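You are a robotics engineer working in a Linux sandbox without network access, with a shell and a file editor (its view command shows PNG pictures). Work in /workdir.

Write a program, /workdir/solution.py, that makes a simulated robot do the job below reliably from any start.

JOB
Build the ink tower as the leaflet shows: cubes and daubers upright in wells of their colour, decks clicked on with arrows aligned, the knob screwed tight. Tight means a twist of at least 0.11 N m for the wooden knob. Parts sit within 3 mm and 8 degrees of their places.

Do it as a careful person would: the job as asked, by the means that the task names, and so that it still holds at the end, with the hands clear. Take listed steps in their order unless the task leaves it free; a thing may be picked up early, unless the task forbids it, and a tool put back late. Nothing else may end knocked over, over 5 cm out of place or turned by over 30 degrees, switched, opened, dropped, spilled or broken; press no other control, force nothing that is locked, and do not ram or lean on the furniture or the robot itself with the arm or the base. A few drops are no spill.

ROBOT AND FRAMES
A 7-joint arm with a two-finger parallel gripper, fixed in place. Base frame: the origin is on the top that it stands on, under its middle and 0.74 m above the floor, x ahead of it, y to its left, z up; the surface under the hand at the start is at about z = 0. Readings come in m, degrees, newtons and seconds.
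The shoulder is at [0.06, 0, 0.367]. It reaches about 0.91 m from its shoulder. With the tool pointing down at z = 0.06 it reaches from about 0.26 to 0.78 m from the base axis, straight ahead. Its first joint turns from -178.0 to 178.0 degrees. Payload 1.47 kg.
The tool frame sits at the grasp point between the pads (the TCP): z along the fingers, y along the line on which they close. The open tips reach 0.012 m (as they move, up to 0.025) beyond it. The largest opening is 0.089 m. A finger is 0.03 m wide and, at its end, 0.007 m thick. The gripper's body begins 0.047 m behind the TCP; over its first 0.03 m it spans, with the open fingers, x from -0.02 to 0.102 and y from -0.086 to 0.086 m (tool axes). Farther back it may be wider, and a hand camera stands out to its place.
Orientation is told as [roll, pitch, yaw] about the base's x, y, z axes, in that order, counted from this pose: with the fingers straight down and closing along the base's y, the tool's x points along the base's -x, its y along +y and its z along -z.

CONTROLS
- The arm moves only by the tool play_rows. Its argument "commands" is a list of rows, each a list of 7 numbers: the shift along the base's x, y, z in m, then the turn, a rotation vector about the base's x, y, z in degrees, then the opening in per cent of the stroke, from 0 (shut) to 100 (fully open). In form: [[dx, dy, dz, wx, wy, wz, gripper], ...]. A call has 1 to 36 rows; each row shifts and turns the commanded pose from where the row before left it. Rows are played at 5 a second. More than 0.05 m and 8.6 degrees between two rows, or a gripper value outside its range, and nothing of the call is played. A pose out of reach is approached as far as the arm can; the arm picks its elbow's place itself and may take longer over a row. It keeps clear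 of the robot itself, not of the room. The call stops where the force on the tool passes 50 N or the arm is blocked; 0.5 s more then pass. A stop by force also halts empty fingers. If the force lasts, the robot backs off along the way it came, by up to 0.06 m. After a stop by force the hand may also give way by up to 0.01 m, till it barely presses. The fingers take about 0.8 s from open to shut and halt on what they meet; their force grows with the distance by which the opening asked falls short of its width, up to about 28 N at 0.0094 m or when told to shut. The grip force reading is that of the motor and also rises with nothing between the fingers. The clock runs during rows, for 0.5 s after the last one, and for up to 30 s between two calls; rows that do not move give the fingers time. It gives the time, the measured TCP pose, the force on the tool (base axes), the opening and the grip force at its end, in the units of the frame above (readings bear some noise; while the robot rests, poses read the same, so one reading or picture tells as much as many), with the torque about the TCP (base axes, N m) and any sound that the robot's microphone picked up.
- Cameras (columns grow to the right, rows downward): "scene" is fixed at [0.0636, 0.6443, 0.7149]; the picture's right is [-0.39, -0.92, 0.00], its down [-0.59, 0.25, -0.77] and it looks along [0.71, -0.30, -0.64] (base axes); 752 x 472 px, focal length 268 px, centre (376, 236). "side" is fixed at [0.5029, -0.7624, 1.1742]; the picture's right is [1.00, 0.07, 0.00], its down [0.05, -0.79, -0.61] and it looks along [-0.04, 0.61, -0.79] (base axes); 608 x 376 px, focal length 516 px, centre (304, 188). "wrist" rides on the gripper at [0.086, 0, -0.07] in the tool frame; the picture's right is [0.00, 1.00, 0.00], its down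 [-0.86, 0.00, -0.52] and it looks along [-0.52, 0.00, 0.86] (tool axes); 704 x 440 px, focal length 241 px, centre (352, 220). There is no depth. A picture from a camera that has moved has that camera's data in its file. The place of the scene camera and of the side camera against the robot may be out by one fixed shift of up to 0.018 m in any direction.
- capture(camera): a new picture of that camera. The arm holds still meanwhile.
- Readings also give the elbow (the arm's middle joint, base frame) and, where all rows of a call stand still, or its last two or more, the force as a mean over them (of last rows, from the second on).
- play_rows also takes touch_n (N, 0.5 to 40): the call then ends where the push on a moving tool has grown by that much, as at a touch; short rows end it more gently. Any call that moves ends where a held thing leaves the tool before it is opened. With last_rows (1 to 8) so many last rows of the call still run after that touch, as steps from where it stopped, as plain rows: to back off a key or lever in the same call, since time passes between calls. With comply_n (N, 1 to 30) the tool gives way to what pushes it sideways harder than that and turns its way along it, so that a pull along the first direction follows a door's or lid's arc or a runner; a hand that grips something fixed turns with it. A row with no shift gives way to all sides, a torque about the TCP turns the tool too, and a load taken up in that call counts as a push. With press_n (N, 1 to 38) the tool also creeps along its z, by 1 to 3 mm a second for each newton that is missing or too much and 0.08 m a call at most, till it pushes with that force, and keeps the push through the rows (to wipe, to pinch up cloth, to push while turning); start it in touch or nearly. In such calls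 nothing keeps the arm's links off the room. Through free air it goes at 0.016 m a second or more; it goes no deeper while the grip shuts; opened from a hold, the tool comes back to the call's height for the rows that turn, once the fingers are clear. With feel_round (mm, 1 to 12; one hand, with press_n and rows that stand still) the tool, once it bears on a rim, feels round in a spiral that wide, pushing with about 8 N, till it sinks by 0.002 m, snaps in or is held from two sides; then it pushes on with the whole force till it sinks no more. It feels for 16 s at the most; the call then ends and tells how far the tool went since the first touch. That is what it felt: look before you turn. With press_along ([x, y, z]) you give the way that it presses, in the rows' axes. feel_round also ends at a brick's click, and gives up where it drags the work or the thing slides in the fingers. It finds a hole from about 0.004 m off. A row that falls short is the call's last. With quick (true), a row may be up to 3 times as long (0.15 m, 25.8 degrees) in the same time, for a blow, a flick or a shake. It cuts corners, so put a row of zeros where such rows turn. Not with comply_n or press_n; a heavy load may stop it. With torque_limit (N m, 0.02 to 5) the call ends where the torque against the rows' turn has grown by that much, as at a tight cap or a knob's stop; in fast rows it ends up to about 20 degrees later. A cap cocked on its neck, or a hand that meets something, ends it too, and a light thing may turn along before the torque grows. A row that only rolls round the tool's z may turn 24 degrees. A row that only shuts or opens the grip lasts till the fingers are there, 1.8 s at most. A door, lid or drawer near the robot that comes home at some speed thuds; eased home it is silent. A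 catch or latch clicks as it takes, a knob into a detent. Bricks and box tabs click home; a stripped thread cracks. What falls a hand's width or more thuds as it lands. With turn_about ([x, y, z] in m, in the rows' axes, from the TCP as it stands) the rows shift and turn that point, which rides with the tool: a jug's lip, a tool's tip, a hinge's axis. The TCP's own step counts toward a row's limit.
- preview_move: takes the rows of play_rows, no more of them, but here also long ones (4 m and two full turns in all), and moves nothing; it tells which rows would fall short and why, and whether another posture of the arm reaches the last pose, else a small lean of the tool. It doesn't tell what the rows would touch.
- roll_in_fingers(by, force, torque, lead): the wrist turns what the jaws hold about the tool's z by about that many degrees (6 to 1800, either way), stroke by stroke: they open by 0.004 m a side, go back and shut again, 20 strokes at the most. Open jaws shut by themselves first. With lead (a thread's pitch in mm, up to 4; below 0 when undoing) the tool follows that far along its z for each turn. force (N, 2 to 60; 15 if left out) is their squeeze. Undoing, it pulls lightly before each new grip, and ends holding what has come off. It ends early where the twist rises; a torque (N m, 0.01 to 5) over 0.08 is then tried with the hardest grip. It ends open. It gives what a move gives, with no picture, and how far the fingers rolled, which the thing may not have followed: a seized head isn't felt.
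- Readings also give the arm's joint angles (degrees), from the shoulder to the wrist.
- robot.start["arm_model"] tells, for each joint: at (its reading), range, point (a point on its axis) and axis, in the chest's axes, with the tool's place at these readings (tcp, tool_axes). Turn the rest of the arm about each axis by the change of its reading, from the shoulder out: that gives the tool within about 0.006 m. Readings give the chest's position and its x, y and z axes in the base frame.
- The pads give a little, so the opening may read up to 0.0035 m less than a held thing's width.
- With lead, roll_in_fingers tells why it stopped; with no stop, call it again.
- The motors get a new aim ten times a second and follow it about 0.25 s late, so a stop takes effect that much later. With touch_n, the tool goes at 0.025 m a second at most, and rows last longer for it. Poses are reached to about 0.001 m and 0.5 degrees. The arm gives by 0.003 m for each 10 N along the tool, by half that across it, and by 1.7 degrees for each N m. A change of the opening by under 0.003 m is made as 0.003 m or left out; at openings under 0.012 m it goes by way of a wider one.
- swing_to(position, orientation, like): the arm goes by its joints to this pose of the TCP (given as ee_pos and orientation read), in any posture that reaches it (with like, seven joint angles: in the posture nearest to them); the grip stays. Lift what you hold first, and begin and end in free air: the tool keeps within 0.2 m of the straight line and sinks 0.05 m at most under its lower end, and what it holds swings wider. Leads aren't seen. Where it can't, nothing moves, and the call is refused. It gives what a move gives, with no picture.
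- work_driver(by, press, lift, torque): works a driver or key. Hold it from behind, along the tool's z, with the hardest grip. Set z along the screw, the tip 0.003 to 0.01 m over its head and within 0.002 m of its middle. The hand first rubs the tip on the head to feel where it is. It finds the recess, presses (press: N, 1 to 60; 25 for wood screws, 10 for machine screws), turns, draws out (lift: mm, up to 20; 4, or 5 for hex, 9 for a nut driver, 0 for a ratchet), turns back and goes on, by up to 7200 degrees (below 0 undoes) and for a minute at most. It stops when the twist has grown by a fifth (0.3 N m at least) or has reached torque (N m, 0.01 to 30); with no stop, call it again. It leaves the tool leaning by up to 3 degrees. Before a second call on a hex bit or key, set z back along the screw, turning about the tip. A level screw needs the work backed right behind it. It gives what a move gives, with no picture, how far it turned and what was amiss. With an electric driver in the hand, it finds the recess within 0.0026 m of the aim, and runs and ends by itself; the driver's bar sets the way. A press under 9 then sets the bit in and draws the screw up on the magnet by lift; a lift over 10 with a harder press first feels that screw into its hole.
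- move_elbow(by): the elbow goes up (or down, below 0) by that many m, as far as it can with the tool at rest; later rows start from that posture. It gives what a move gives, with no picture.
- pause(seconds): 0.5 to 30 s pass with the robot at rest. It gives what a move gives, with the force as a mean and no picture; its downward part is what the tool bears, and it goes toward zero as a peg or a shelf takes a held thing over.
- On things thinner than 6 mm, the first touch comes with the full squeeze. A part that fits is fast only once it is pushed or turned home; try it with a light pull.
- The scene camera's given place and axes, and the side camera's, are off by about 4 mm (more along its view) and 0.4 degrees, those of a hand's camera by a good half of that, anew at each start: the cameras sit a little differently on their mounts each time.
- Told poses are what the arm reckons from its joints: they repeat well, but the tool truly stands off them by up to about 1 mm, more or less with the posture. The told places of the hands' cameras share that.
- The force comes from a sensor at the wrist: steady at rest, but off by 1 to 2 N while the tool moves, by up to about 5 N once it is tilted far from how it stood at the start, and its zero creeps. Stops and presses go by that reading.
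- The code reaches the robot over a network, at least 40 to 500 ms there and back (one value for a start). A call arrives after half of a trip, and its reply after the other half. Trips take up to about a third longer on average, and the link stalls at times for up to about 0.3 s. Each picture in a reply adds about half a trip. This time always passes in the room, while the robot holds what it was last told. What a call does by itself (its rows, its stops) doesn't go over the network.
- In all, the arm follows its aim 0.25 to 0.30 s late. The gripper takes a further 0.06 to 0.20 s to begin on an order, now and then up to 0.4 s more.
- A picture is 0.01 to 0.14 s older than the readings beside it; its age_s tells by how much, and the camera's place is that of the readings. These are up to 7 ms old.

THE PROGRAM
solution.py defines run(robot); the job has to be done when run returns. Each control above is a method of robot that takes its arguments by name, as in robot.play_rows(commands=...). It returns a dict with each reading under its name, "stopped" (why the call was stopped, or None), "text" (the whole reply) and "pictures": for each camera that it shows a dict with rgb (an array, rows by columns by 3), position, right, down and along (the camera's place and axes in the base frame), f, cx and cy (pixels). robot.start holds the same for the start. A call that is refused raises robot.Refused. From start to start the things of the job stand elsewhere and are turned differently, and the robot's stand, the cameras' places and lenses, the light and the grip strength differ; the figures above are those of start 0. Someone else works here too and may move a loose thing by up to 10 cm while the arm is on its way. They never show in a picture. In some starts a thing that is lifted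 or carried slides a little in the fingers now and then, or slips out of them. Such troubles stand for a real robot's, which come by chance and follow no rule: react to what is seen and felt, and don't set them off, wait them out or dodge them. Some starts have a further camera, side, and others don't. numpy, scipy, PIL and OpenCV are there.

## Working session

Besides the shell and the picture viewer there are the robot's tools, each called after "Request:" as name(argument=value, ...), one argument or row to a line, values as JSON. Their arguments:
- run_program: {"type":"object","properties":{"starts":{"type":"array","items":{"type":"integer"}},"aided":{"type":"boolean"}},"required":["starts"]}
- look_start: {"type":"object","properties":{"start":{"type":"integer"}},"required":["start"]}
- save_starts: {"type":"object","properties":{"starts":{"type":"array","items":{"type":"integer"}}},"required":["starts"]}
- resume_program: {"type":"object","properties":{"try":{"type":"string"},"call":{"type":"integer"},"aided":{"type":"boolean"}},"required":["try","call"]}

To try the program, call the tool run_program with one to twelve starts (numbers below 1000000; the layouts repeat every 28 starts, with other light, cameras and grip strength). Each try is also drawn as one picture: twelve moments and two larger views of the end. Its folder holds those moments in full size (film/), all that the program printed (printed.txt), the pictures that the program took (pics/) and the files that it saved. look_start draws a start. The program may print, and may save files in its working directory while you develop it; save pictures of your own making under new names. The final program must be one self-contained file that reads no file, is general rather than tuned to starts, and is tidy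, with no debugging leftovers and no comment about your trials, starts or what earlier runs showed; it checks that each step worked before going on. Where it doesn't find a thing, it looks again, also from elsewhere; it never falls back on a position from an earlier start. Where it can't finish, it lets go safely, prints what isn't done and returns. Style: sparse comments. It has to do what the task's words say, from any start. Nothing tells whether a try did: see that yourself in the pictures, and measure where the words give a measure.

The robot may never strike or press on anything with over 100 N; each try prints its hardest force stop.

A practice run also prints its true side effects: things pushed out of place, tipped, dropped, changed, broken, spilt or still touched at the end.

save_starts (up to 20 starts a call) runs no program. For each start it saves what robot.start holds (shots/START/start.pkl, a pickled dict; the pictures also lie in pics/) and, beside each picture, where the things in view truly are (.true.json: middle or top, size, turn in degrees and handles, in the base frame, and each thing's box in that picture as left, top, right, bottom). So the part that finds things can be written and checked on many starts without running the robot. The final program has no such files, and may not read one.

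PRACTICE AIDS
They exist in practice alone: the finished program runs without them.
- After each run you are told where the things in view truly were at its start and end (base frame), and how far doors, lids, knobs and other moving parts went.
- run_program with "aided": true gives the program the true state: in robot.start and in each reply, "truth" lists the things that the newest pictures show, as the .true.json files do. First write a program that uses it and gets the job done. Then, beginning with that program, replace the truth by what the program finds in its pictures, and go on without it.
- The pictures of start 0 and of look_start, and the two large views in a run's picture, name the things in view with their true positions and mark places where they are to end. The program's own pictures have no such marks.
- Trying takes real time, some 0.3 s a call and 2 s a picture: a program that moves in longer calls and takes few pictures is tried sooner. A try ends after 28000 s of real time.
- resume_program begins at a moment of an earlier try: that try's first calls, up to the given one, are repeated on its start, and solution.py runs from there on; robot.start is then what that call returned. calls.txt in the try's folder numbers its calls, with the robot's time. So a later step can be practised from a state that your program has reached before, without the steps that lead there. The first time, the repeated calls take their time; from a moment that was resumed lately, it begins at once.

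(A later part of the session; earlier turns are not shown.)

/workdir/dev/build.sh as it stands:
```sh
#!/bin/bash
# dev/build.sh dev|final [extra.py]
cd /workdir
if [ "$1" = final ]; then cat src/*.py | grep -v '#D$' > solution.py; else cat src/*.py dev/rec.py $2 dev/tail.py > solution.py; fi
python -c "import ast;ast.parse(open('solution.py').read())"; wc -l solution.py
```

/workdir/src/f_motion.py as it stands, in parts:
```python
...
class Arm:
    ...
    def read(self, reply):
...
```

```bash
cd /workdir; cat src/d_vision.py
```

```text
# ---------------------------------------------------------------- pictures

def features(rgb):
    """Two colour contrasts and a little of the brightness."""
    r, g, b = np.moveaxis(np.asarray(rgb, np.float32), -1, 0)
    total = r + g + b + 90
    return np.stack([1.6 * (r - g) / total, (r + g - 2 * b) / (2 * total), 0.14 * np.log(total)], -1)


def hue_of(rgb):
    r, g, b = np.moveaxis(np.asarray(rgb, float), -1, 0)
    return np.degrees(np.arctan2(3 ** 0.5 * (g - b), 2 * r - g - b))


def chroma(rgb):
    return (rgb - np.mean(rgb, -1, keepdims=True)) / (np.max(rgb, -1, keepdims=True) + 5)


def blur(image, sigma):
    return cv2.GaussianBlur(image, (0, 0), sigma)


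def sample(image, pixels):
    at = (pixels - 0.5).astype(np.float32)
    return cv2.remap(image, at[..., 0], at[..., 1], cv2.INTER_LINEAR, borderMode=cv2.BORDER_REPLICATE)


class View:
    """A picture from the hand with its camera's pose, its lighting, and what the hand hides in it."""

    def __init__(self, picture, tool, correction=np.eye(4), opening=STROKE):
        self.told = tool @ CAMERA_MOUNT
        self.camera = self.told @ correction
        self.f, self.centre = picture['f'], np.array([picture['cx'], picture['cy']])
        self.rgb = picture['rgb'].astype(np.float32)
        self.size = np.array(self.rgb.shape[1::-1])
        self.hand = [(hand_model(opening), tool)]
        self.measure_light()

    def measure_light(self):
        """The table top is the reference for colour and brightness."""
        small = cv2.resize(self.rgb, tuple(self.size // 4), interpolation=cv2.INTER_AREA)
        pixels = np.stack(np.meshgrid(*(np.arange(n) * 4 + 2.0 for n in self.size // 4)), -1)
        near = norm(self.ground(pixels)[..., :2] - (0.2, 0)) < 0.8
        value, hue = small.max(-1), hue_of(small)
        vivid = 1 - small.min(-1) / (value + 1)
        tan = near & (hue > 22) & (hue < 68) & (vivid > 0.13) & (vivid < 0.52) & (value > 80)
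        if tan.sum() < 100:
            tan = value >= np.median(value)
        unclipped = tan & (value < 250)
        typical = np.median(small[unclipped if unclipped.sum() > 200 else tan], 0)
        balance = typical / COLOURS['table']
        self.balance = balance / balance.mean()
        off = norm((features(small) - features(typical))[..., :2])
        weight = np.float32(tan & (off < np.where(value < 250, 0.035, 0.07)))[..., None] + 1e-9
        local = blur(small * weight, 5) + 0.02 * blur(small * weight, 20) + 1e-4 * typical
        local /= (blur(weight, 5) + 0.02 * blur(weight, 20) + 1e-4)[..., None]
        self.table = cv2.resize(local.astype(np.float32), tuple(self.size))
        self.contrast = features(self.rgb) - features(self.table)
        hidden = self.cast([], pixels.reshape(-1, 2))[2].reshape(value.shape) == 'hand'
        self.free = cv2.resize((~hidden).astype(np.float32), tuple(self.size))

    def lit(self, colours, pixel):
        """How model colours should look near a pixel."""
        table = sample(self.table, np.reshape(pixel, (1, 1, 2)))[0, 0]
        gain = self.balance * table[2] / self.balance[2] / COLOURS['table'][2]
        return np.minimum(np.asarray(colours) * gain, 255), table

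    def project(self, points):
        c = apply(inverse(self.camera), points)
        return c[..., :2] / np.maximum(c[..., 2:], 1e-3) * self.f + self.centre, c[..., 2]

    def rays(self, pixels):
        flat = (pixels - self.centre) / self.f
        return flat @ self.camera[:3, :2].T + self.camera[:3, 2]

    def ground(self, pixels, height=0.0):
        rays = self.rays(pixels)
        return self.camera[:3, 3] + rays * (height - self.camera[2, 3]) / np.minimum(rays[..., 2:], -1e-3)

    def inside(self, pixels, margin=0):
        return ((pixels > margin) & (pixels < self.size - margin)).all(-1)

    def cast(self, bodies, pixels):
        """Depth, colour, colour name and body number of what lies at these pixels."""
        rays = self.rays(pixels)
        unit = rays / norm(rays)[:, None]
        depth, colour = np.full(len(rays), np.inf), np.tile(np.float32(COLOURS['table']), (len(rays), 1))
        name, owner = np.full(len(rays), 'table', 'U6'), np.full(len(rays), -1)
        for k, (model, t) in enumerate(bodies + self.hand):
            towards = apply(t, model.centre) - self.camera[:3, 3]
            near = np.flatnonzero(towards @ towards - (unit @ towards) ** 2 < model.radius ** 2)
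            if not len(near):
                continue
            origin, local = apply(inverse(t), self.camera[:3, 3]), rays[near] @ t[:3, :3]
            for solid in model.solids:
                enter, normal = solid.cast(origin, local)
                first = enter < depth[near]
                i = near[first]
                depth[i], owner[i], name[i] = enter[first], k, solid.name if k < len(bodies) else 'hand'
                colour[i] = solid.colour * (0.7 + 0.3 * normal[first] @ t[2, :3])[:, None]
        return depth, colour, name, owner

    def sees(self, model, t):
        """The share of a body's corners that lie in the open part of the picture."""
        box = np.where(np.indices((2, 2, 2)).reshape(3, -1).T, model.high, model.low)
        pixels, depth = self.project(apply(t, box))
        return np.mean((depth > 0.03) * self.inside(pixels) * sample(self.free, pixels[None])[0])

    def seeds(self, model, others, count):
        """Places on the table where the picture shows the model's colours."""
        grid = np.stack(np.meshgrid(*(np.arange(n) * 2 + 1.0 for n in self.size // 2)), -1)
        rgb = cv2.resize(self.rgb, tuple(self.size // 2), interpolation=cv2.INTER_AREA) / self.balance
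        hue, vivid = hue_of(rgb), (rgb.max(-1) - rgb.min(-1)) / (rgb.max(-1) + 30)
        differs = np.minimum(norm(sample(self.contrast, grid)[..., :2]) / 0.07, 1) ** 2
        deck = len(model.inks) > 1
        height = model.solids[-1].high[2] if deck else 0.017
        scale = model.radius * self.f / max(self.camera[2, 3] - height, 0.1) / 2
        points = self.ground(grid, height)
        level = sample(self.free, grid) * (norm(points[..., :2] - SHOULDER[:2]) < 1)
        for ink in model.inks:
            width = 10 if ink in ('wood', 'orange', 'yellow') else 22
            like = np.exp(-(wrap(hue - hue_of(COLOURS[ink])) / width) ** 2) * np.minimum(vivid / 0.25, 1) * differs
            level *= blur(np.float32(like), max(0.8, scale * (0.4 if deck else 0.2))) ** (1 / len(model.inks))
        span = 2 * int(max(2, scale * 0.4)) + 1
        peaks = (level >= cv2.dilate(level, np.ones((span, span)))) & (level > (0.003 if deck else 0.08))
        order = np.argsort(-level[peaks])
        unclaimed = self.cast(others, grid[peaks][order])[3] < 0
        return points[peaks][order][unclaimed][:count]

    def paleness(self, points):
        """1 where the picture is white at these points, -1 where it shows bare table."""
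        pixels, depth = self.project(points)
        seen = (depth > 0.05) * self.inside(pixels, 2) * (sample(self.free, pixels) > 0.99)
        rgb, contrast = sample(self.rgb, pixels) / self.balance, sample(self.contrast, pixels)
        white = (rgb.min(-1) > 0.86 * rgb.max(-1)) & (contrast[..., 2] > -0.08)
        return seen * np.where(white, 1.0, -1.0 * (norm(contrast[..., :2]) < 0.03))

    def match(self, model, poses, reach=0.0, others=()):
        """The best of these poses, each slid over the picture by up to reach, with its score."""
        middle, depth = self.project(apply(poses[0], model.centre))
        if depth < 0.03 or not self.inside(middle, -20):
            return None, poses[0]
        size = model.radius * self.f / depth * norm(self.rays(middle)) ** 0.7
        step = max(1.0, size / (26 if len(model.inks) > 1 else 14))
        half, slide = int(size / step * 1.1) + 2, int(np.ceil(reach * self.f / depth / step))
        offsets = np.arange(-half - slide, half + slide + 1) * step
        grid = middle + np.stack(np.meshgrid(offsets, offsets), -1)
        inner = grid[slide:slide + 2 * half + 1, slide:slide + 2 * half + 1]
        valid = self.inside(grid) * np.float32(self.cast(list(others), grid.reshape(-1, 2))[0] > depth - model.radius * 0.5).reshape(grid.shape[:2])
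        soft = 1.3 if len(poses) > 1 and len(model.inks) > 1 else 0.8
        seen = blur(sample(blur(self.contrast, 0.4 * step), grid) * valid[..., None], soft * 0.8)
        best = None, poses[0]
        for t in poses:
            _, colour, _, owner = self.cast([(model, t)] + list(others), inner.reshape(-1, 2))
            mine = (owner == 0).reshape(inner.shape[:2])
            colour, table = self.lit(colour, middle)
            drawn = blur(np.float32((features(colour) - features(table)).reshape(*mine.shape, 3) * mine[..., None]), soft)
            area = cv2.dilate(np.float32(mine), np.ones((5, 5))) * np.float32(owner <= 0).reshape(mine.shape)
            energy = (drawn ** 2).sum(-1) * area
            shown = cv2.matchTemplate(valid, energy, cv2.TM_CCORR)
            both = cv2.matchTemplate(seen, drawn * area[..., None], cv2.TM_CCORR)
            score = 2 * both / (shown + cv2.matchTemplate((seen ** 2).sum(-1), area, cv2.TM_CCORR) + 1e-6)
            score[shown <= 0.4 * energy.sum()] = -1
            row, col = np.unravel_index(score.argmax(), score.shape)
            if score[row, col] > (-1 if best[0] is None else best[0]):
                centre = apply(t, model.centre)
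                moved = self.ground(middle + step * np.array([col - slide, row - slide]), centre[2])
                best = float(score[row, col]), shifted(t, moved - centre if slide else 0)
        return best

    def ink_at(self, model, t, others, choices):
        """Which of these inks a one-coloured part shows."""
        middle, depth = self.project(apply(t, model.centre))
        offsets = np.linspace(-1, 1, 31) * model.radius * self.f / depth
        grid = (middle + np.stack(np.meshgrid(offsets, offsets), -1)).reshape(-1, 2)
        _, _, name, owner = self.cast([(model, t)] + list(others), grid)
        grid = grid[(owner == 0) & (name == model.inks[0]) & self.inside(grid)]
        if len(grid) < 5:
            return None
        rgb = sample(self.rgb, grid[None])[0] / self.balance
        apart = norm(chroma(rgb) - chroma(COLOURS['table']))
        seen = rgb[apart >= np.median(apart)].mean(0)
        return min(choices, key=lambda ink: abs(wrap(hue_of(seen) - hue_of(COLOURS[ink]))) / 80
                   + abs(norm(chroma(seen)) - norm(chroma(COLOURS[ink]))))

    def outline(self, model, t, others):
        """Edge points of a model that should show, their normals and colour steps."""
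        points = apply(t, model.edges[:, :3])
        pixels, depth = self.project(points)
        along = self.project(points + 1e-4 * model.edges[:, 3:] @ t[:3, :3].T)[0] - pixels
        normal = along[:, ::-1] * (-1, 1) / (norm(along)[:, None] + 1e-9)
        bodies = [(model, t)] + list(others)
        i = np.flatnonzero(self.inside(pixels, 5) & (depth > 0.02))
        i = i[self.cast(bodies, pixels[i])[0] > depth[i] - 0.0007]
        sides = [self.cast(bodies, pixels[i] + s * normal[i]) for s in (-1.2, -0.15, 0.15, 1.2)]
        step = sides[3][1] - sides[0][1]
        keep = (sides[1][2] != sides[2][2]) & (sides[0][2] == sides[1][2]) & (sides[2][2] == sides[3][2])
        keep &= (sides[0][2] != 'hand') & (sides[3][2] != 'hand') & (norm(step) > 25)
        return model.edges[i[keep], :3], normal[i[keep]], step[keep]

    def find_edges(self, points, normal, step, reach):
        """The pixels near these points where the picture makes such a step, and which were found."""
        pixels = self.project(points)[0]
        offsets = np.arange(-reach - 1, reach + 1.01, 0.25)
        profile = sample(self.rgb, pixels[:, None] + normal[:, None] * offsets[:, None]) / self.balance
        wanted = step - 0.7 * step.mean(1, keepdims=True)
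        level = np.einsum('nsc,nc->ns', profile, wanted) / (step * wanted).sum(1, keepdims=True)
        rise = level[:, 6:] - level[:, :-6]
        k = rise[:, 1:-1].argmax(1) + 1
        before, peak, after = (rise[np.arange(len(k)), k + d] for d in (-1, 0, 1))
        found = (peak >= before) & (peak >= after) & (peak > 0.2)
        shift = offsets[3:-3][k] + 0.125 * (before - after) / np.minimum(before - 2 * peak + after, -1e-6)
        return pixels + normal * (shift * found)[:, None], found

    def residuals(self, points, normal, target):
        """Pixel errors across the edges, and their gradients with the points."""
        pixels, depth = self.project(points)
        slope = np.c_[normal * self.f, -(normal * (pixels - self.centre)).sum(1)] / depth[:, None]
        return ((target - pixels) * normal).sum(1), slope @ self.camera[:3, :3].T

    def fit(self, model, guess, spread, others=(), axes=np.eye(3), reaches=(4, 3, 2, 1.5)):
        """Refine a pose; spread is its freedom in mm and degrees along and about the axes."""
        spread = np.maximum(np.r_[np.multiply(spread[:3], MM), np.radians(spread[3:])], 1e-7)
        pivot = pose(apply(guess, model.centre), axes)
        t, v, share = guess, np.zeros(6), 0.0
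        for reach in reaches:
            local, normal, step = self.outline(model, t, others)
            if len(local) < 10:
                return t, 0.0
            target, found = self.find_edges(apply(t, local), normal, step, reach)
            for _ in range(4):
                points = apply(t, local)
                error, slope = self.residuals(points, normal, target)
                jac = np.c_[slope @ axes, np.cross(points - apply(t, model.centre), slope) @ axes]
                weight = found / (1 + (error / (0.3 * reach)) ** 2)
                v += np.linalg.solve(jac.T * weight @ jac + np.diag(spread ** -2.0),
                                     jac.T @ (weight * error) - v / spread ** 2)
                t = pivot @ twist(v) @ inverse(pivot) @ guess
            share = np.mean(found & (abs(error) < 0.9))
        return t, share


def calibrate(views, model, t):
    """The hand camera's offset from its told pose, from several views of the tower base."""
    offset, drift = np.zeros(6), np.zeros((len(views), 3))
    spread = np.r_[0.003, 0.003, 0.006, np.radians([0.4] * 3), 1, 1, 1, [0.0002] * drift.size]
    for reach in (5, 4, 3, 2, 1.5, 1.5):
        rows, errors = [], []
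        for k, view in enumerate(views):
            view.camera = shifted(view.told @ twist(offset), drift[k])
            local, normal, step = view.outline(model, t, [])
            if len(local) < 10:
                continue
            points = apply(t, local)
            target, found = view.find_edges(points, normal, step, reach)
            error, slope = view.residuals(points, normal, target)
            axes, eye = view.camera[:3, :3], view.camera[:3, 3]
            jac = np.zeros((len(points), len(spread)))
            jac[:, :9] = np.c_[-slope @ axes, -np.cross(points - eye, slope) @ axes,
                               slope[:, :2], np.cross(points - t[:3, 3], slope)[:, 2]]
            jac[:, 9 + 3 * k:12 + 3 * k] = -slope
            weight = found / np.sqrt(1 + (error / (0.4 * reach)) ** 2)
            rows.append(jac * weight[:, None])
            errors.append(error * weight)
        rows.append(np.diag(1 / spread))
        errors.append(-np.r_[offset, 0, 0, 0, drift.ravel()] / spread)
        v = np.linalg.lstsq(np.vstack(rows), np.concatenate(errors), rcond=None)[0]
        offset, drift = offset + v[:6], drift + v[9:].reshape(-1, 3)
        t = pose(t[:3, 3] + (v[6], v[7], 0), turn(2, np.degrees(v[8])) @ t[:3, :3])
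    return twist(offset), t


class Evidence:
    """Where a picture shows a part's colours rather than the known things."""

    def __init__(self, view, colours, bodies, unknown, point):
        self.view = view
        grid = np.stack(np.meshgrid(*(np.arange(n) * 2 + 1.0 for n in view.size // 2)), -1)
        depth, known, _, owner = (a.reshape(grid.shape[:2] + a.shape[1:]) for a in view.cast(bodies + unknown, grid.reshape(-1, 2)))
        spot = np.clip(view.project(point)[0], 0, view.size - 1)
        known = np.where(owner[..., None] < 0, sample(view.table, grid), view.lit(known, spot)[0])
        colours, table = view.lit(colours, spot)
        depth = np.minimum(depth, view.camera[2, 3] / np.maximum(-view.rays(grid)[..., 2], 0.2))
        usable = cv2.erode(np.float32((owner < len(bodies)) & (depth < 0.6)), np.ones((3, 3)), borderValue=0)
        self.depth, known, usable = (a.repeat(2, 0).repeat(2, 1) for a in (depth, known, usable))
        seen = features(blur(view.rgb, 0.6))

        def misfit(rgb):
            looks = rgb, 0.78 * rgb, 0.6 * rgb, np.maximum(rgb, 0.4 * table)
            return np.min([((seen - features(look)) ** 2).sum(-1) for look in looks], 0)

        other = np.min([misfit(np.roll(known, step, (0, 1))) for step in ((0, 0), (0, 2), (0, -2), (2, 0), (-2, 0))], 0)
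        own = np.array([misfit(colour) for colour in colours])
        self.gain = (other - own) / (other + own + 0.04 ** 2) * usable

    def rate(self, rot, position, points, normal, area, colour):
        """For each pose of a surface, how much of the picture it explains, and how much it covers."""
        view = self.view
        back = np.float32(rot.transpose(0, 2, 1) @ view.camera[:3, :3])
        at = points @ back + np.float32((position - view.camera[:3, 3]) @ view.camera[:3, :3])[:, None]
        depth = np.maximum(at[..., 2], 0.02)
        col, row = (np.clip(at[..., k] / depth * view.f + view.centre[k], 0, view.size[k] - 1).astype(int) for k in (0, 1))
        size = np.maximum(-np.einsum('nki,nki->nk', at, normal @ back), 0) * area / np.einsum('nki,nki->nk', at, at) ** 1.5
        size *= depth < self.depth[row, col] + 0.002
        return np.array([(self.gain[colour, row, col] * size).sum(1), size.sum(1)])

    def hints(self, colour, count, rng):
        """Points just in front of the known things, where the picture shows this colour."""
        weight = np.maximum(blur(self.gain[colour], 1.2), 0.01).astype(float).ravel() ** 4
        row, col = np.divmod(rng.choice(len(weight), count, p=weight / weight.sum()), self.view.size[0])
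        depth = self.depth[row, col] - rng.uniform(0.005, 0.04, count)
        return self.view.camera[:3, 3] + self.view.rays(np.c_[col, row] + 0.5) * depth[:, None]


class Hunt:
    """A search of some pictures for a part in any pose; it also tries a given guess."""

    def __init__(self, part, views, bodies, unknown, point, allowed, guess):
        self.part, self.allowed, self.guess = part, allowed, guess
        self.rng = np.random.default_rng(int(views[0].rgb[0].sum()))
        points, normal, area, colour = part.model.skin(self.rng)
        colours, colour = np.unique(colour, axis=0, return_inverse=True)
        self.skin = [np.float32(a) for a in (points - part.model.centre, normal, area)] + [colour.ravel()]
        self.evidence = [Evidence(view, colours, bodies, unknown, point) for view in views]
        self.hints = np.vstack([e.hints(norm(chroma(colours)).argmax(), 4000 // len(views), self.rng) for e in self.evidence])

    def rate(self, rot, middle, detail):
        skin = [a[:detail] for a in self.skin]
        gain, size = sum(e.rate(rot, middle, *skin) for e in self.evidence)
        sunk = np.maximum(-(rot[:, 2] @ skin[0].T).min(1) - middle[:, 2] - 0.001, 0)
        possible = self.allowed(middle) & (arc(rot[:, 2, 2]) < max(self.part.kind.rests) + 50)
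        return np.where(possible, gain - size * sunk / 0.02, -np.inf)

    def best(self, flat=False):
        """The best rating and its pose, flat on the table or anywhere: many poses climb at random, ever fewer are kept."""
        rng, model = self.rng, self.part.model
        constrain = self.part.laid if flat else lambda rot, middle: (rot, middle)
        quarter_turns = Rotation.create_group('O').as_matrix()
        rot = Rotation.random(len(self.hints), random_state=rng).as_matrix()
        middle = self.hints + rng.normal(0, 0.3 * model.radius, self.hints.shape)
        rot[::2] = self.part.laid(rot[::2], middle[::2])[0]
        rot[0], middle[0] = self.guess[:3, :3], apply(self.guess, model.centre)
        rot, middle = constrain(rot, middle)
        score = self.rate(rot, middle, 150)
        for keep, turned, detail, rounds, step in ((300, 0, 150, 30, 0.25), (40, 4, 400, 40, 0.12),
                                                   (16, 1, 900, 50, 0.08), (4, 0, None, 60, 0.03)):
            order = np.argsort(-score)
            rot, middle = constrain(np.vstack([rot[order[:keep]], *(r @ quarter_turns for r in rot[order[:turned]])]),
                                    middle[np.r_[order[:keep], order[:turned].repeat(len(quarter_turns))]])
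            score = self.rate(rot, middle, detail)
            for _ in range(rounds):
                leap = rng.normal(0, step, (2, len(rot), 3)) * rng.uniform(0, 1, (2, len(rot), 1))
                new_rot, new_middle = constrain(rot @ Rotation.from_rotvec(2 * leap[0]).as_matrix(), middle + model.radius * leap[1])
                new_score = self.rate(new_rot, new_middle, detail)
                better = new_score > score
                rot[better], middle[better], score[better] = new_rot[better], new_middle[better], new_score[better]
        k = score.argmax()
        return score[k], pose(middle[k], rot[k]) @ pose(-model.centre)
```

```bash
cd /workdir; cat src/b_arm.py src/c_models.py; cat dev/rec.py dev/tail.py
```

```text
# ---------------------------------------------------------------- arm and hand

DOWN = np.diag([-1.0, 1.0, -1.0])
SHOULDER = np.array([0.06, 0.0, 0.367])
UPPER_ARM = np.array([0.0525, 0.0, 0.293])
FOREARM = np.array([-0.0775, 0.0, 0.3425])
WRIST = np.array([-0.076, 0.0, 0.2468])
FLANGE = np.diag([-1.0, -1.0, 1.0])
JOINT_MIN = np.array([-175, -116, -175, -3, -175, -95, -175])
JOINT_MAX = np.array([175, 118, 175, 181, 175, 178, 175])
STROKE = 0.0889
CAMERA_MOUNT = pose((0.0856, 0, -0.0701), turn(1, -31.1) @ turn(2, 90))


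def tool_pose(position, yaw, tilt=0.0):
    """Fingers down, leaning by tilt about the line on which they close."""
    return pose(position, turn(2, yaw) @ turn(1, tilt) @ DOWN)


def tip_reach(opening):
    return np.sqrt(0.055 ** 2 - (opening / 2 - 0.009) ** 2) - 0.030


def hand_spheres(opening):
    """Rows of x, y, z, radius in the tool frame."""
    tip, half = tip_reach(opening), opening / 2
    balls = [(0, 0, -0.06, 0.02), (0, 0, -0.085, 0.028), (0, 0, -0.145, 0.04),
             (0.07, 0, -0.11, 0.013), (0.05, 0, -0.135, 0.013)]
    for s in (-1, 1):
        balls += [(0, s * 0.035, -0.062, 0.02), (0, s * 0.027, -0.088, 0.028),
                  (0, s * 0.01, -0.115, 0.038), (-0.035, s * 0.015, -0.1, 0.02),
                  (-0.035, s * 0.015, -0.125, 0.02), (0.09, s * 0.008, -0.08, 0.022),
                  (0, s * (half + 0.026), tip - 0.068, 0.016)]
        for x in (-0.008, 0.008):
            balls += [(x, s * (half + 0.011), tip - 0.046, 0.01)]
        for x in (-0.012, -0.004, 0.004, 0.012):
            balls += [(x, s * (half + r), tip - z, r) for z, r in
                      ((0.0035, 0.0035), (0.01, 0.0035), (0.019, 0.005), (0.028, 0.005))]
    return np.array(balls)


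def arm_frames(q):
    """For postures in rows: the links' spheres, and the tool's rotations and places."""
    r3 = turn(2, q[:, 0]) @ turn(1, q[:, 1]) @ turn(2, q[:, 2])
    r4 = r3 @ turn(1, q[:, 3])
    r6 = r4 @ turn(2, q[:, 4]) @ turn(1, q[:, 5])
    elbow = SHOULDER + r3 @ UPPER_ARM
    wrist = elbow + r4 @ FOREARM
    links = [SHOULDER + r3 @ (0, 0, z) for z in (0.08, 0.16, 0.24)] + [elbow]
    links += [elbow + r4 @ (-0.0775, 0, z) for z in (0.06, 0.13, 0.2, 0.27)] + [wrist]
    links += [wrist + r6 @ (-0.076, 0, z) for z in (-0.01, 0.055)]
    return np.stack(links, 1), r6 @ turn(2, q[:, 6]) @ FLANGE, wrist + r6 @ WRIST


LINK_RADII = np.array([0.06, 0.055, 0.055, 0.07, 0.05, 0.045, 0.045, 0.045, 0.055, 0.05, 0.045])


def postures(tool, q7=np.arange(-174.0, 175.0, 1.5)):
    """Joint angles that reach a tool pose with the wrist not flipped, for these values of the last joint."""
    r6 = tool[:3, :3] @ FLANGE @ turn(2, -q7)
    back = SHOULDER - tool[:3, 3] + r6 @ WRIST
    upper, fore = norm(UPPER_ARM), norm(FOREARM)
    bend = (norm(back) ** 2 - upper ** 2 - fore ** 2) / (2 * upper * fore)
    straight = heading(UPPER_ARM[[2, 0]]) - heading(FOREARM[[2, 0]])
    q4 = straight + np.degrees(np.arccos(np.clip(bend, -1, 1)))
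    v4 = -(turn(1, -q4) @ UPPER_ARM + FOREARM)
    v6 = np.einsum('nji,nj->ni', r6, back)
    sine = -v6[:, 1] / v4[:, 0]
    cosine = np.sqrt(np.clip(1 - sine ** 2, 0, 1))
    q5 = np.degrees(np.arctan2(sine, cosine))
    q6 = wrap(np.degrees(np.arctan2(v4[:, 0] * cosine, v4[:, 2]) - np.arctan2(v6[:, 0], v6[:, 2])))
    r3 = r6 @ turn(1, -q6) @ turn(2, -q5) @ turn(1, -q4)
    found = []
    for s in (1, -1):
        q1 = np.degrees(np.arctan2(s * r3[:, 1, 2], s * r3[:, 0, 2]))
        q2 = s * np.degrees(np.arccos(np.clip(r3[:, 2, 2], -1, 1)))
        q3 = np.degrees(np.arctan2(s * r3[:, 2, 1], -s * r3[:, 2, 0]))
        found.append(np.c_[q1, q2, q3, q4, q5, q6, q7][(abs(bend) < 1) & (abs(sine) < 1)])
    q = np.vstack(found)
    return q[((q > JOINT_MIN + 2) & (q < JOINT_MAX - 2)).all(1)]


def box_distance(points, low, high):
    d = np.maximum(np.subtract(low, points), np.subtract(points, high))
    return norm(np.maximum(d, 0)) + np.minimum(d.max(-1), 0)


def stand_distance(points):
    """Distance from the robot's own plate, foot and column."""
    plate = box_distance(points, (-0.22, -0.128, 0.066), (0.136, 0.222, 0.1))
    foot = np.hypot(np.maximum(norm(points[..., :2]) - 0.115, 0), np.maximum(points[..., 2] - 0.07, 0))
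    column = box_distance(points, (0.06, 0, 0.1), SHOULDER) - 0.06
    return np.minimum(np.minimum(plate, foot), column)


def self_clearance(links, rot, tcp):
    """Clearance of postures from the robot itself."""
    head = np.array([(0, 0, -0.13), (0.09, 0, -0.08), (0, 0, -0.06)])
    hand = tcp[:, None] + np.einsum('nij,kj->nki', rot, head)
    outer = np.concatenate([links[:, 6:], hand], 1)
    radii = np.r_[LINK_RADII[6:], 0.045, 0.025, 0.03]
    stand = (stand_distance(outer) - radii).min(1)
    upper = norm(outer[:, 1:, None] - links[:, None, :3]) - radii[1:, None] - LINK_RADII[:3]
    fore = norm(hand[:, :, None] - links[:, None, 5:8]) - radii[-3:, None] - LINK_RADII[5:8]
    mast = (norm(links[..., :2] - (-0.14, 0.15)) - 0.035 - LINK_RADII).min(1)
    behind = (links[..., 0] - LINK_RADII + 0.23).min(1)
    return np.min([stand, upper.min((1, 2)), fore.min((1, 2)), mast, behind], 0)


# ---------------------------------------------------------------- models of the parts

COLOURS = {
    'pink': (228, 150, 178), 'orange': (228, 165, 98), 'red': (222, 64, 60),
    'purple': (128, 72, 152), 'yellow': (236, 222, 80), 'green': (100, 165, 68),
    'teal': (48, 165, 165), 'blue': (72, 108, 192), 'wood': (228, 192, 130),
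    'white': (224, 221, 215), 'grey': (160, 157, 155), 'black': (52, 48, 44),
    'table': (208, 192, 155)}
INKS = list(COLOURS)[:8]
CORNERS = np.array([(-1, -1), (1, -1), (1, 1), (-1, 1)])
WELL_PITCH = 0.029


def rectangle(half_x, half_y=None, centre=(0, 0)):
    return CORNERS * (half_x, half_y or half_x) + np.array(centre)


def rounded(half, radius):
    a = np.radians(np.arange(4)[:, None] * 90 + (180, 225, 270))
    return (CORNERS[:, None] * (half - radius) + radius * np.stack([np.cos(a), np.sin(a)], -1)).reshape(-1, 2)


def circle(radius, centre=(0, 0), sides=20):
    a = np.arange(sides) * 2 * np.pi / sides
    return radius * (1 + 3.3 / sides ** 2) * np.c_[np.cos(a), np.sin(a)] + centre


class Solid:
    """A convex slab between two heights, perhaps tapered or with a hole; given in mm."""

    def __init__(self, outline, z0, z1, colour, hole=None, taper=1.0, pale=0.0, sharp=True):
        self.name = colour
        self.colour = np.multiply(COLOURS[colour], 1 - pale) + 255 * pale
        self.walls, points, tangents = [], [], []
        for ring in [outline] + ([] if hole is None else [hole]):
            low = np.c_[ring, np.full(len(ring), z0)] * MM
            high = np.c_[ring * taper, np.full(len(ring), z1)] * MM
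            normals = np.cross(np.roll(low, -1, 0) - low, high - low)
            normals /= norm(normals)[:, None]
            self.walls.append(np.c_[normals, (normals * low).sum(1)])
            lines = [(high, np.roll(high, -1, 0))]
            if z1 - z0 > 0.5:
                lines += [(low, np.roll(low, -1, 0)), (low, high)]
            for a, b in (pair for starts, ends in lines for pair in zip(starts, ends)):
                count = max(1, int(norm(b - a) / 0.002))
                points.append(a + (b - a) * ((np.arange(count) + 0.5) / count)[:, None])
                tangents.append(np.tile((b - a) / norm(b - a), (count, 1)))
        self.walls[0] = np.vstack([self.walls[0], (0, 0, 1, z1 * MM), (0, 0, -1, -z0 * MM)])
        points, tangents = np.vstack(points), np.vstack(tangents)
        self.low, self.high = points.min(0), points.max(0)
        self.edges = np.c_[points, tangents][:len(points) if sharp else 0]

    def moved(self, shift, sharp):
        twin = copy.copy(self)
        twin.walls = [np.c_[w[:, :3], w[:, 3] + w[:, :3] @ shift] for w in self.walls]
        twin.low, twin.high = self.low + shift, self.high + shift
        twin.edges = (self.edges + np.r_[shift, 0, 0, 0])[:None if sharp else 0]
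        return twin

    def cast(self, origin, rays):
        """Where rays enter (inf if they miss), and the normals there."""
        spans = []
        for planes in self.walls:
            slope = rays @ planes[:, :3].T
            t = (planes[:, 3] - planes[:, :3] @ origin) / np.where(slope == 0, 1e-12, slope)
            spans.append((np.where(slope < 0, t, -np.inf), np.where(slope < 0, np.inf, t)))
        enter, leave = spans[0][0].max(1), spans[0][1].min(1)
        normal = self.walls[0][spans[0][0].argmax(1), :3]
        if len(spans) > 1:
            wall = spans[1][1].min(1)
            hollow = (spans[1][0].max(1) < enter) & (enter < wall)
            enter = np.where(hollow, wall, enter)
            normal[hollow] = -self.walls[1][spans[1][1].argmin(1)[hollow], :3]
        return np.where((enter < leave) & (enter > 0), enter, np.inf), normal


class Model:
    def __init__(self, solids, inks=()):
        self.solids, self.inks = solids, inks
        self.edges = np.vstack([s.edges for s in solids])
        self.low = np.min([s.low for s in solids], 0)
        self.high = np.max([s.high for s in solids], 0)
        self.hull = self.edges[ConvexHull(self.edges[:, :3]).vertices, :3] if len(self.edges) else None
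        self.centre, self.radius = (self.low + self.high) / 2, norm(self.high - self.low) / 2

    def plus(self, other, shift):
        """This model with another on it; only the topmost deck's edges are kept for measuring."""
        deck = len(other.inks) > 1
        solids = [s.moved(np.zeros(3), not deck) for s in self.solids]
        return Model(solids + [s.moved(shift, deck) for s in other.solids], other.inks if deck else self.inks)

    def distance(self, points):
        """A lower bound of the distance from the model."""
        return np.min([(points @ s.walls[0][:, :3].T - s.walls[0][:, 3]).max(-1) for s in self.solids], 0)

    def skin(self, rng, count=500):
        """Points spread over the surface, with their normals, the areas they stand for and their colours."""
        found, colours = [], np.array([s.colour for s in self.solids])
        for axis in np.vstack([np.eye(3), -np.eye(3)]):
            eye, span = self.centre + 5 * axis, (self.high - self.low) * (axis == 0)
            rays = span * rng.uniform(-0.5, 0.5, (count, 3)) - 5 * axis
            enter, normals = (np.array(a) for a in zip(*(s.cast(eye, rays) for s in self.solids)))
            first, normal = enter.argmin(0), normals[enter.argmin(0), np.arange(count)]
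            facing = normal @ axis
            i = np.flatnonzero((enter.min(0) < np.inf) & (facing >= abs(normal).max(1)))
            area = span[axis == 0].prod() / count / facing[i]
            found.append(np.c_[eye + rays[i] * enter.min(0)[i, None], normal[i], area, colours[first[i]]])
        points, normal, area, colour = np.split(rng.permutation(np.vstack(found)), [3, 6, 7], 1)
        return points, normal, area[:, 0], colour


def cube_model(ink):
    return Model([Solid(rounded(15.8, 2.4), 0, 10.5, 'black'), Solid(rounded(16, 2.4), 10.5, 18.1, ink),
                  Solid(rounded(15.8, 2.4), 18.1, 20.8, 'black'),
                  Solid(rectangle(14.5), 20.8, 20.85, ink, sharp=False),
                  Solid(rectangle(13.5), 20.85, 20.9, 'white', sharp=False),
                  Solid(circle(13.15), 20.9, 20.95, ink, pale=0.1)], [ink])


def dauber_model(ink):
    return Model([Solid(circle(8.75), 0, 30.6, ink), Solid(circle(7.8), 30.6, 35.6, ink, pale=0.2),
                  Solid(circle(7.8), 35.6, 40, ink, taper=0.52, pale=0.2)], [ink])


def knob_model():
    return Model([Solid(circle(3.8), 0, 0.05, 'black', sharp=False), Solid(circle(8.7), 0.05, 11, 'wood'),
                  Solid(circle(9.5), 11, 14, 'wood', taper=15 / 9.5), Solid(circle(15), 14, 25, 'wood'),
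                  Solid(circle(15), 25, 29, 'wood', taper=0.67)], ['wood'])


def deck_model(inks, floor, post, top, round_wells=False):
    solids = [Solid(rounded(50.8, 4), floor - 5, floor, 'white'),
              Solid(np.array([(0, -49.5), (7.3, -34), (-7.3, -34)]), floor, floor + 0.2, 'black'),
              Solid(rectangle(8.8), floor, post, 'white')]
    if floor > 5:
        solids.append(Solid(rounded(60, 8), 0, floor - 5, 'grey', sharp=False))
    solids.append(Solid(circle(4), post, top, 'grey') if round_wells else Solid(rectangle(5, 3.5), post, top, 'white'))
    for ink, at in zip(inks, CORNERS * WELL_PITCH / MM):
        if round_wells:
            solids.append(Solid(circle(13, at), floor, floor + 9, ink, hole=circle(9.7, at)))
        else:
            solids.append(Solid(rectangle(19.45, None, at), floor, floor + 5.9, ink, hole=rectangle(16.7, None, at)))
    return Model(solids, inks)


def backdrop_model():
    """The leaflet and the wall behind it: x leads back from the leaflet's foot, y is up."""
    return Model([Solid(np.array([(0, 0), (200, 0), (200, 270), (140, 270)]), -212, 212, 'white', sharp=False),
                  Solid(rectangle(150, 500, (350, 500)), -1000, 1000, 'white', sharp=False)])


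def stand_model():
    return Model([Solid(rectangle(178, 175, (-42, 47)), 66, 100, 'black', sharp=False),
                  Solid(circle(112), 0, 66, 'black', sharp=False),
                  Solid(circle(62, (60, 0)), 100, 400, 'white', sharp=False)])


def hand_model(opening):
    """What the gripper hides from its camera, in the tool frame."""
    tip, half = tip_reach(opening) / MM, opening / MM / 2
    solids = [Solid(rectangle(26, 70), -120, -41, 'black')]
    for s in (-1, 1):
        solids += [Solid(rectangle(17.5, 6.5, (0, s * (half + 6.5))), tip - 45, tip + 2, 'black'),
                   Solid(rectangle(20, 24, (0, s * (half + 25))), tip - 80, tip - 33, 'black')]
    return Model(solids)




class Recorder:
    def __init__(self, robot):
        self._r, self.Refused, self.start, self.log = robot, robot.Refused, robot.start, []
        self._keep('start', {}, robot.start)

    def _keep(self, name, kw, out):
        import pickle
        o = out
        if isinstance(out, dict):
            o = dict(out)
            o['pictures'] = {k: {a: (b if a != 'rgb' else None) for a, b in p.items()} for k, p in out.get('pictures', {}).items()}
        self.log.append((name, kw, o))
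        with open('log.pkl', 'ab') as f:
            pickle.dump((name, kw, o), f)

    def __getattr__(self, name):
        def call(**kw):
            try:
                out = getattr(self._r, name)(**kw)
            except self.Refused as e:
                self._keep(name, kw, 'REFUSED ' + str(e))
                raise
            self._keep(name, kw, out)
            return out
        return call


import time as _time, traceback as _tb, pickle as _pk, os as _os
np.set_printoptions(precision=2, suppress=True, linewidth=250)
_F = []
def LOG(*a):
    if not _F: _F.append(open('my.txt', 'w'))
    print(*a, file=_F[0], flush=True)
_run = run
_R, _B = [], []
def NCALL(): return len(_R[0].log) - 1
def SNAP(tag):
    b = _B[0]; sc, arm = b.scene, b.arm
    st = dict(tag=tag, call=NCALL(), corr=arm.correction, held=arm.held and arm.held.name, grasp=arm.grasp, aim=arm.aim, opening=arm.opening,
              table=sc.table, tumbled=[p.name for p in sc.loose if p.tumbled], placed=b.placed and b.placed.name, offsets=list(arm.offsets), tool=arm.tool, width=arm.width, q=arm.q, poses={p.name: (p.pose, p.last_seen) for p in [sc.tower] + sc.loose}, back=[t for _, t in sc.backdrop],
              own={k: v for k, v in vars(b).items() if k not in ('scene', 'planner', 'arm') and isinstance(v, (np.ndarray, float, int, type(None)))})
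    with open('state.pkl', 'ab') as f: _pk.dump(st, f)
_init, _look, _install = Builder.__init__, Arm.look, Builder.install
def _i(self, robot): _B.append(self); _init(self, robot)
def _l(self):
    v = _look(self); SNAP('look'); return v
def _in(self, part): SNAP('install'); return _install(self, part)
Builder.__init__, Arm.look, Builder.install = _i, _l, _in
def RESTORE(b, st):
    sc, arm = b.scene, b.arm
    for p in list(sc.loose):
        if p.name not in st['poses']: sc.build_in(p)
    for p in [sc.tower] + sc.loose:
        p.pose, p.last_seen = st['poses'][p.name]
        if p.name == st['held']: arm.held = p
    sc.backdrop = [(backdrop_model(), t) for t in st['back']]
    arm.correction, arm.grasp, arm.aim, arm.opening, arm.tool, arm.width, arm.q = (st[k] for k in ('corr', 'grasp', 'aim', 'opening', 'tool', 'width', 'q'))
    arm.offsets = st.get('offsets', [])
    vars(b).update(st['own']); sc.table = st['own'].get('table', st.get('table'))
    for p in sc.loose: p.tumbled = p.name in st.get('tumbled', ())
    b.placed = next((p for p in sc.loose if p.name == st.get('placed')), None)
def run(robot):
    _R.append(Recorder(robot)); t0 = _time.time()
    try: (globals().get('EXTRA') or _run)(_R[0])
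    except SystemExit: pass
    except Exception: LOG(_tb.format_exc()); print(_tb.format_exc()[-300:])
    LOG('END real %.0f cpu %.0f calls %d' % (_time.time() - t0, _time.process_time(), NCALL()))
```

```bash
cd /workdir; cat src/*.py | grep -v '#D$' > /tmp/final.py; python -m pyflakes /tmp/final.py 2>&1 | head; awk 'length>130' /tmp/final.py | wc -l; awk 'length>120' /tmp/final.py | wc -l; python - <<'P'
import ast,re
s=open('/tmp/final.py').read()
t=ast.parse(s)
names=set()
for n in ast.walk(t):
    if isinstance(n,(ast.FunctionDef,ast.ClassDef)): names.add(n.name)
for n in t.body:
    if isinstance(n,ast.Assign):
        for x in ast.walk(n.targets[0]):
            if isinstance(x,ast.Name): names.add(x.id)
for n in sorted(names):
    if len(re.findall(r'\b'+n+r'\b',s))<2: print('unused',n)
for f in ast.walk(t):
    if isinstance(f,ast.FunctionDef):
        st={x.id for x in ast.walk(f) if isinstance(x,ast.Name) and isinstance(x.ctx,ast.Store)}|{a.arg for a in f.args.args}
        ld={x.id for x in ast.walk(f) if isinstance(x,ast.Name) and isinstance(x.ctx,ast.Load)}
        u=st-ld-{'_','self'}
        if u: print(f.name,u)
P
```

```text
python3.13: No module named pyflakes
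7
26
unused run
```

```bash
cd /workdir; dev/build.sh dev
```

```text
2140 solution.py
```

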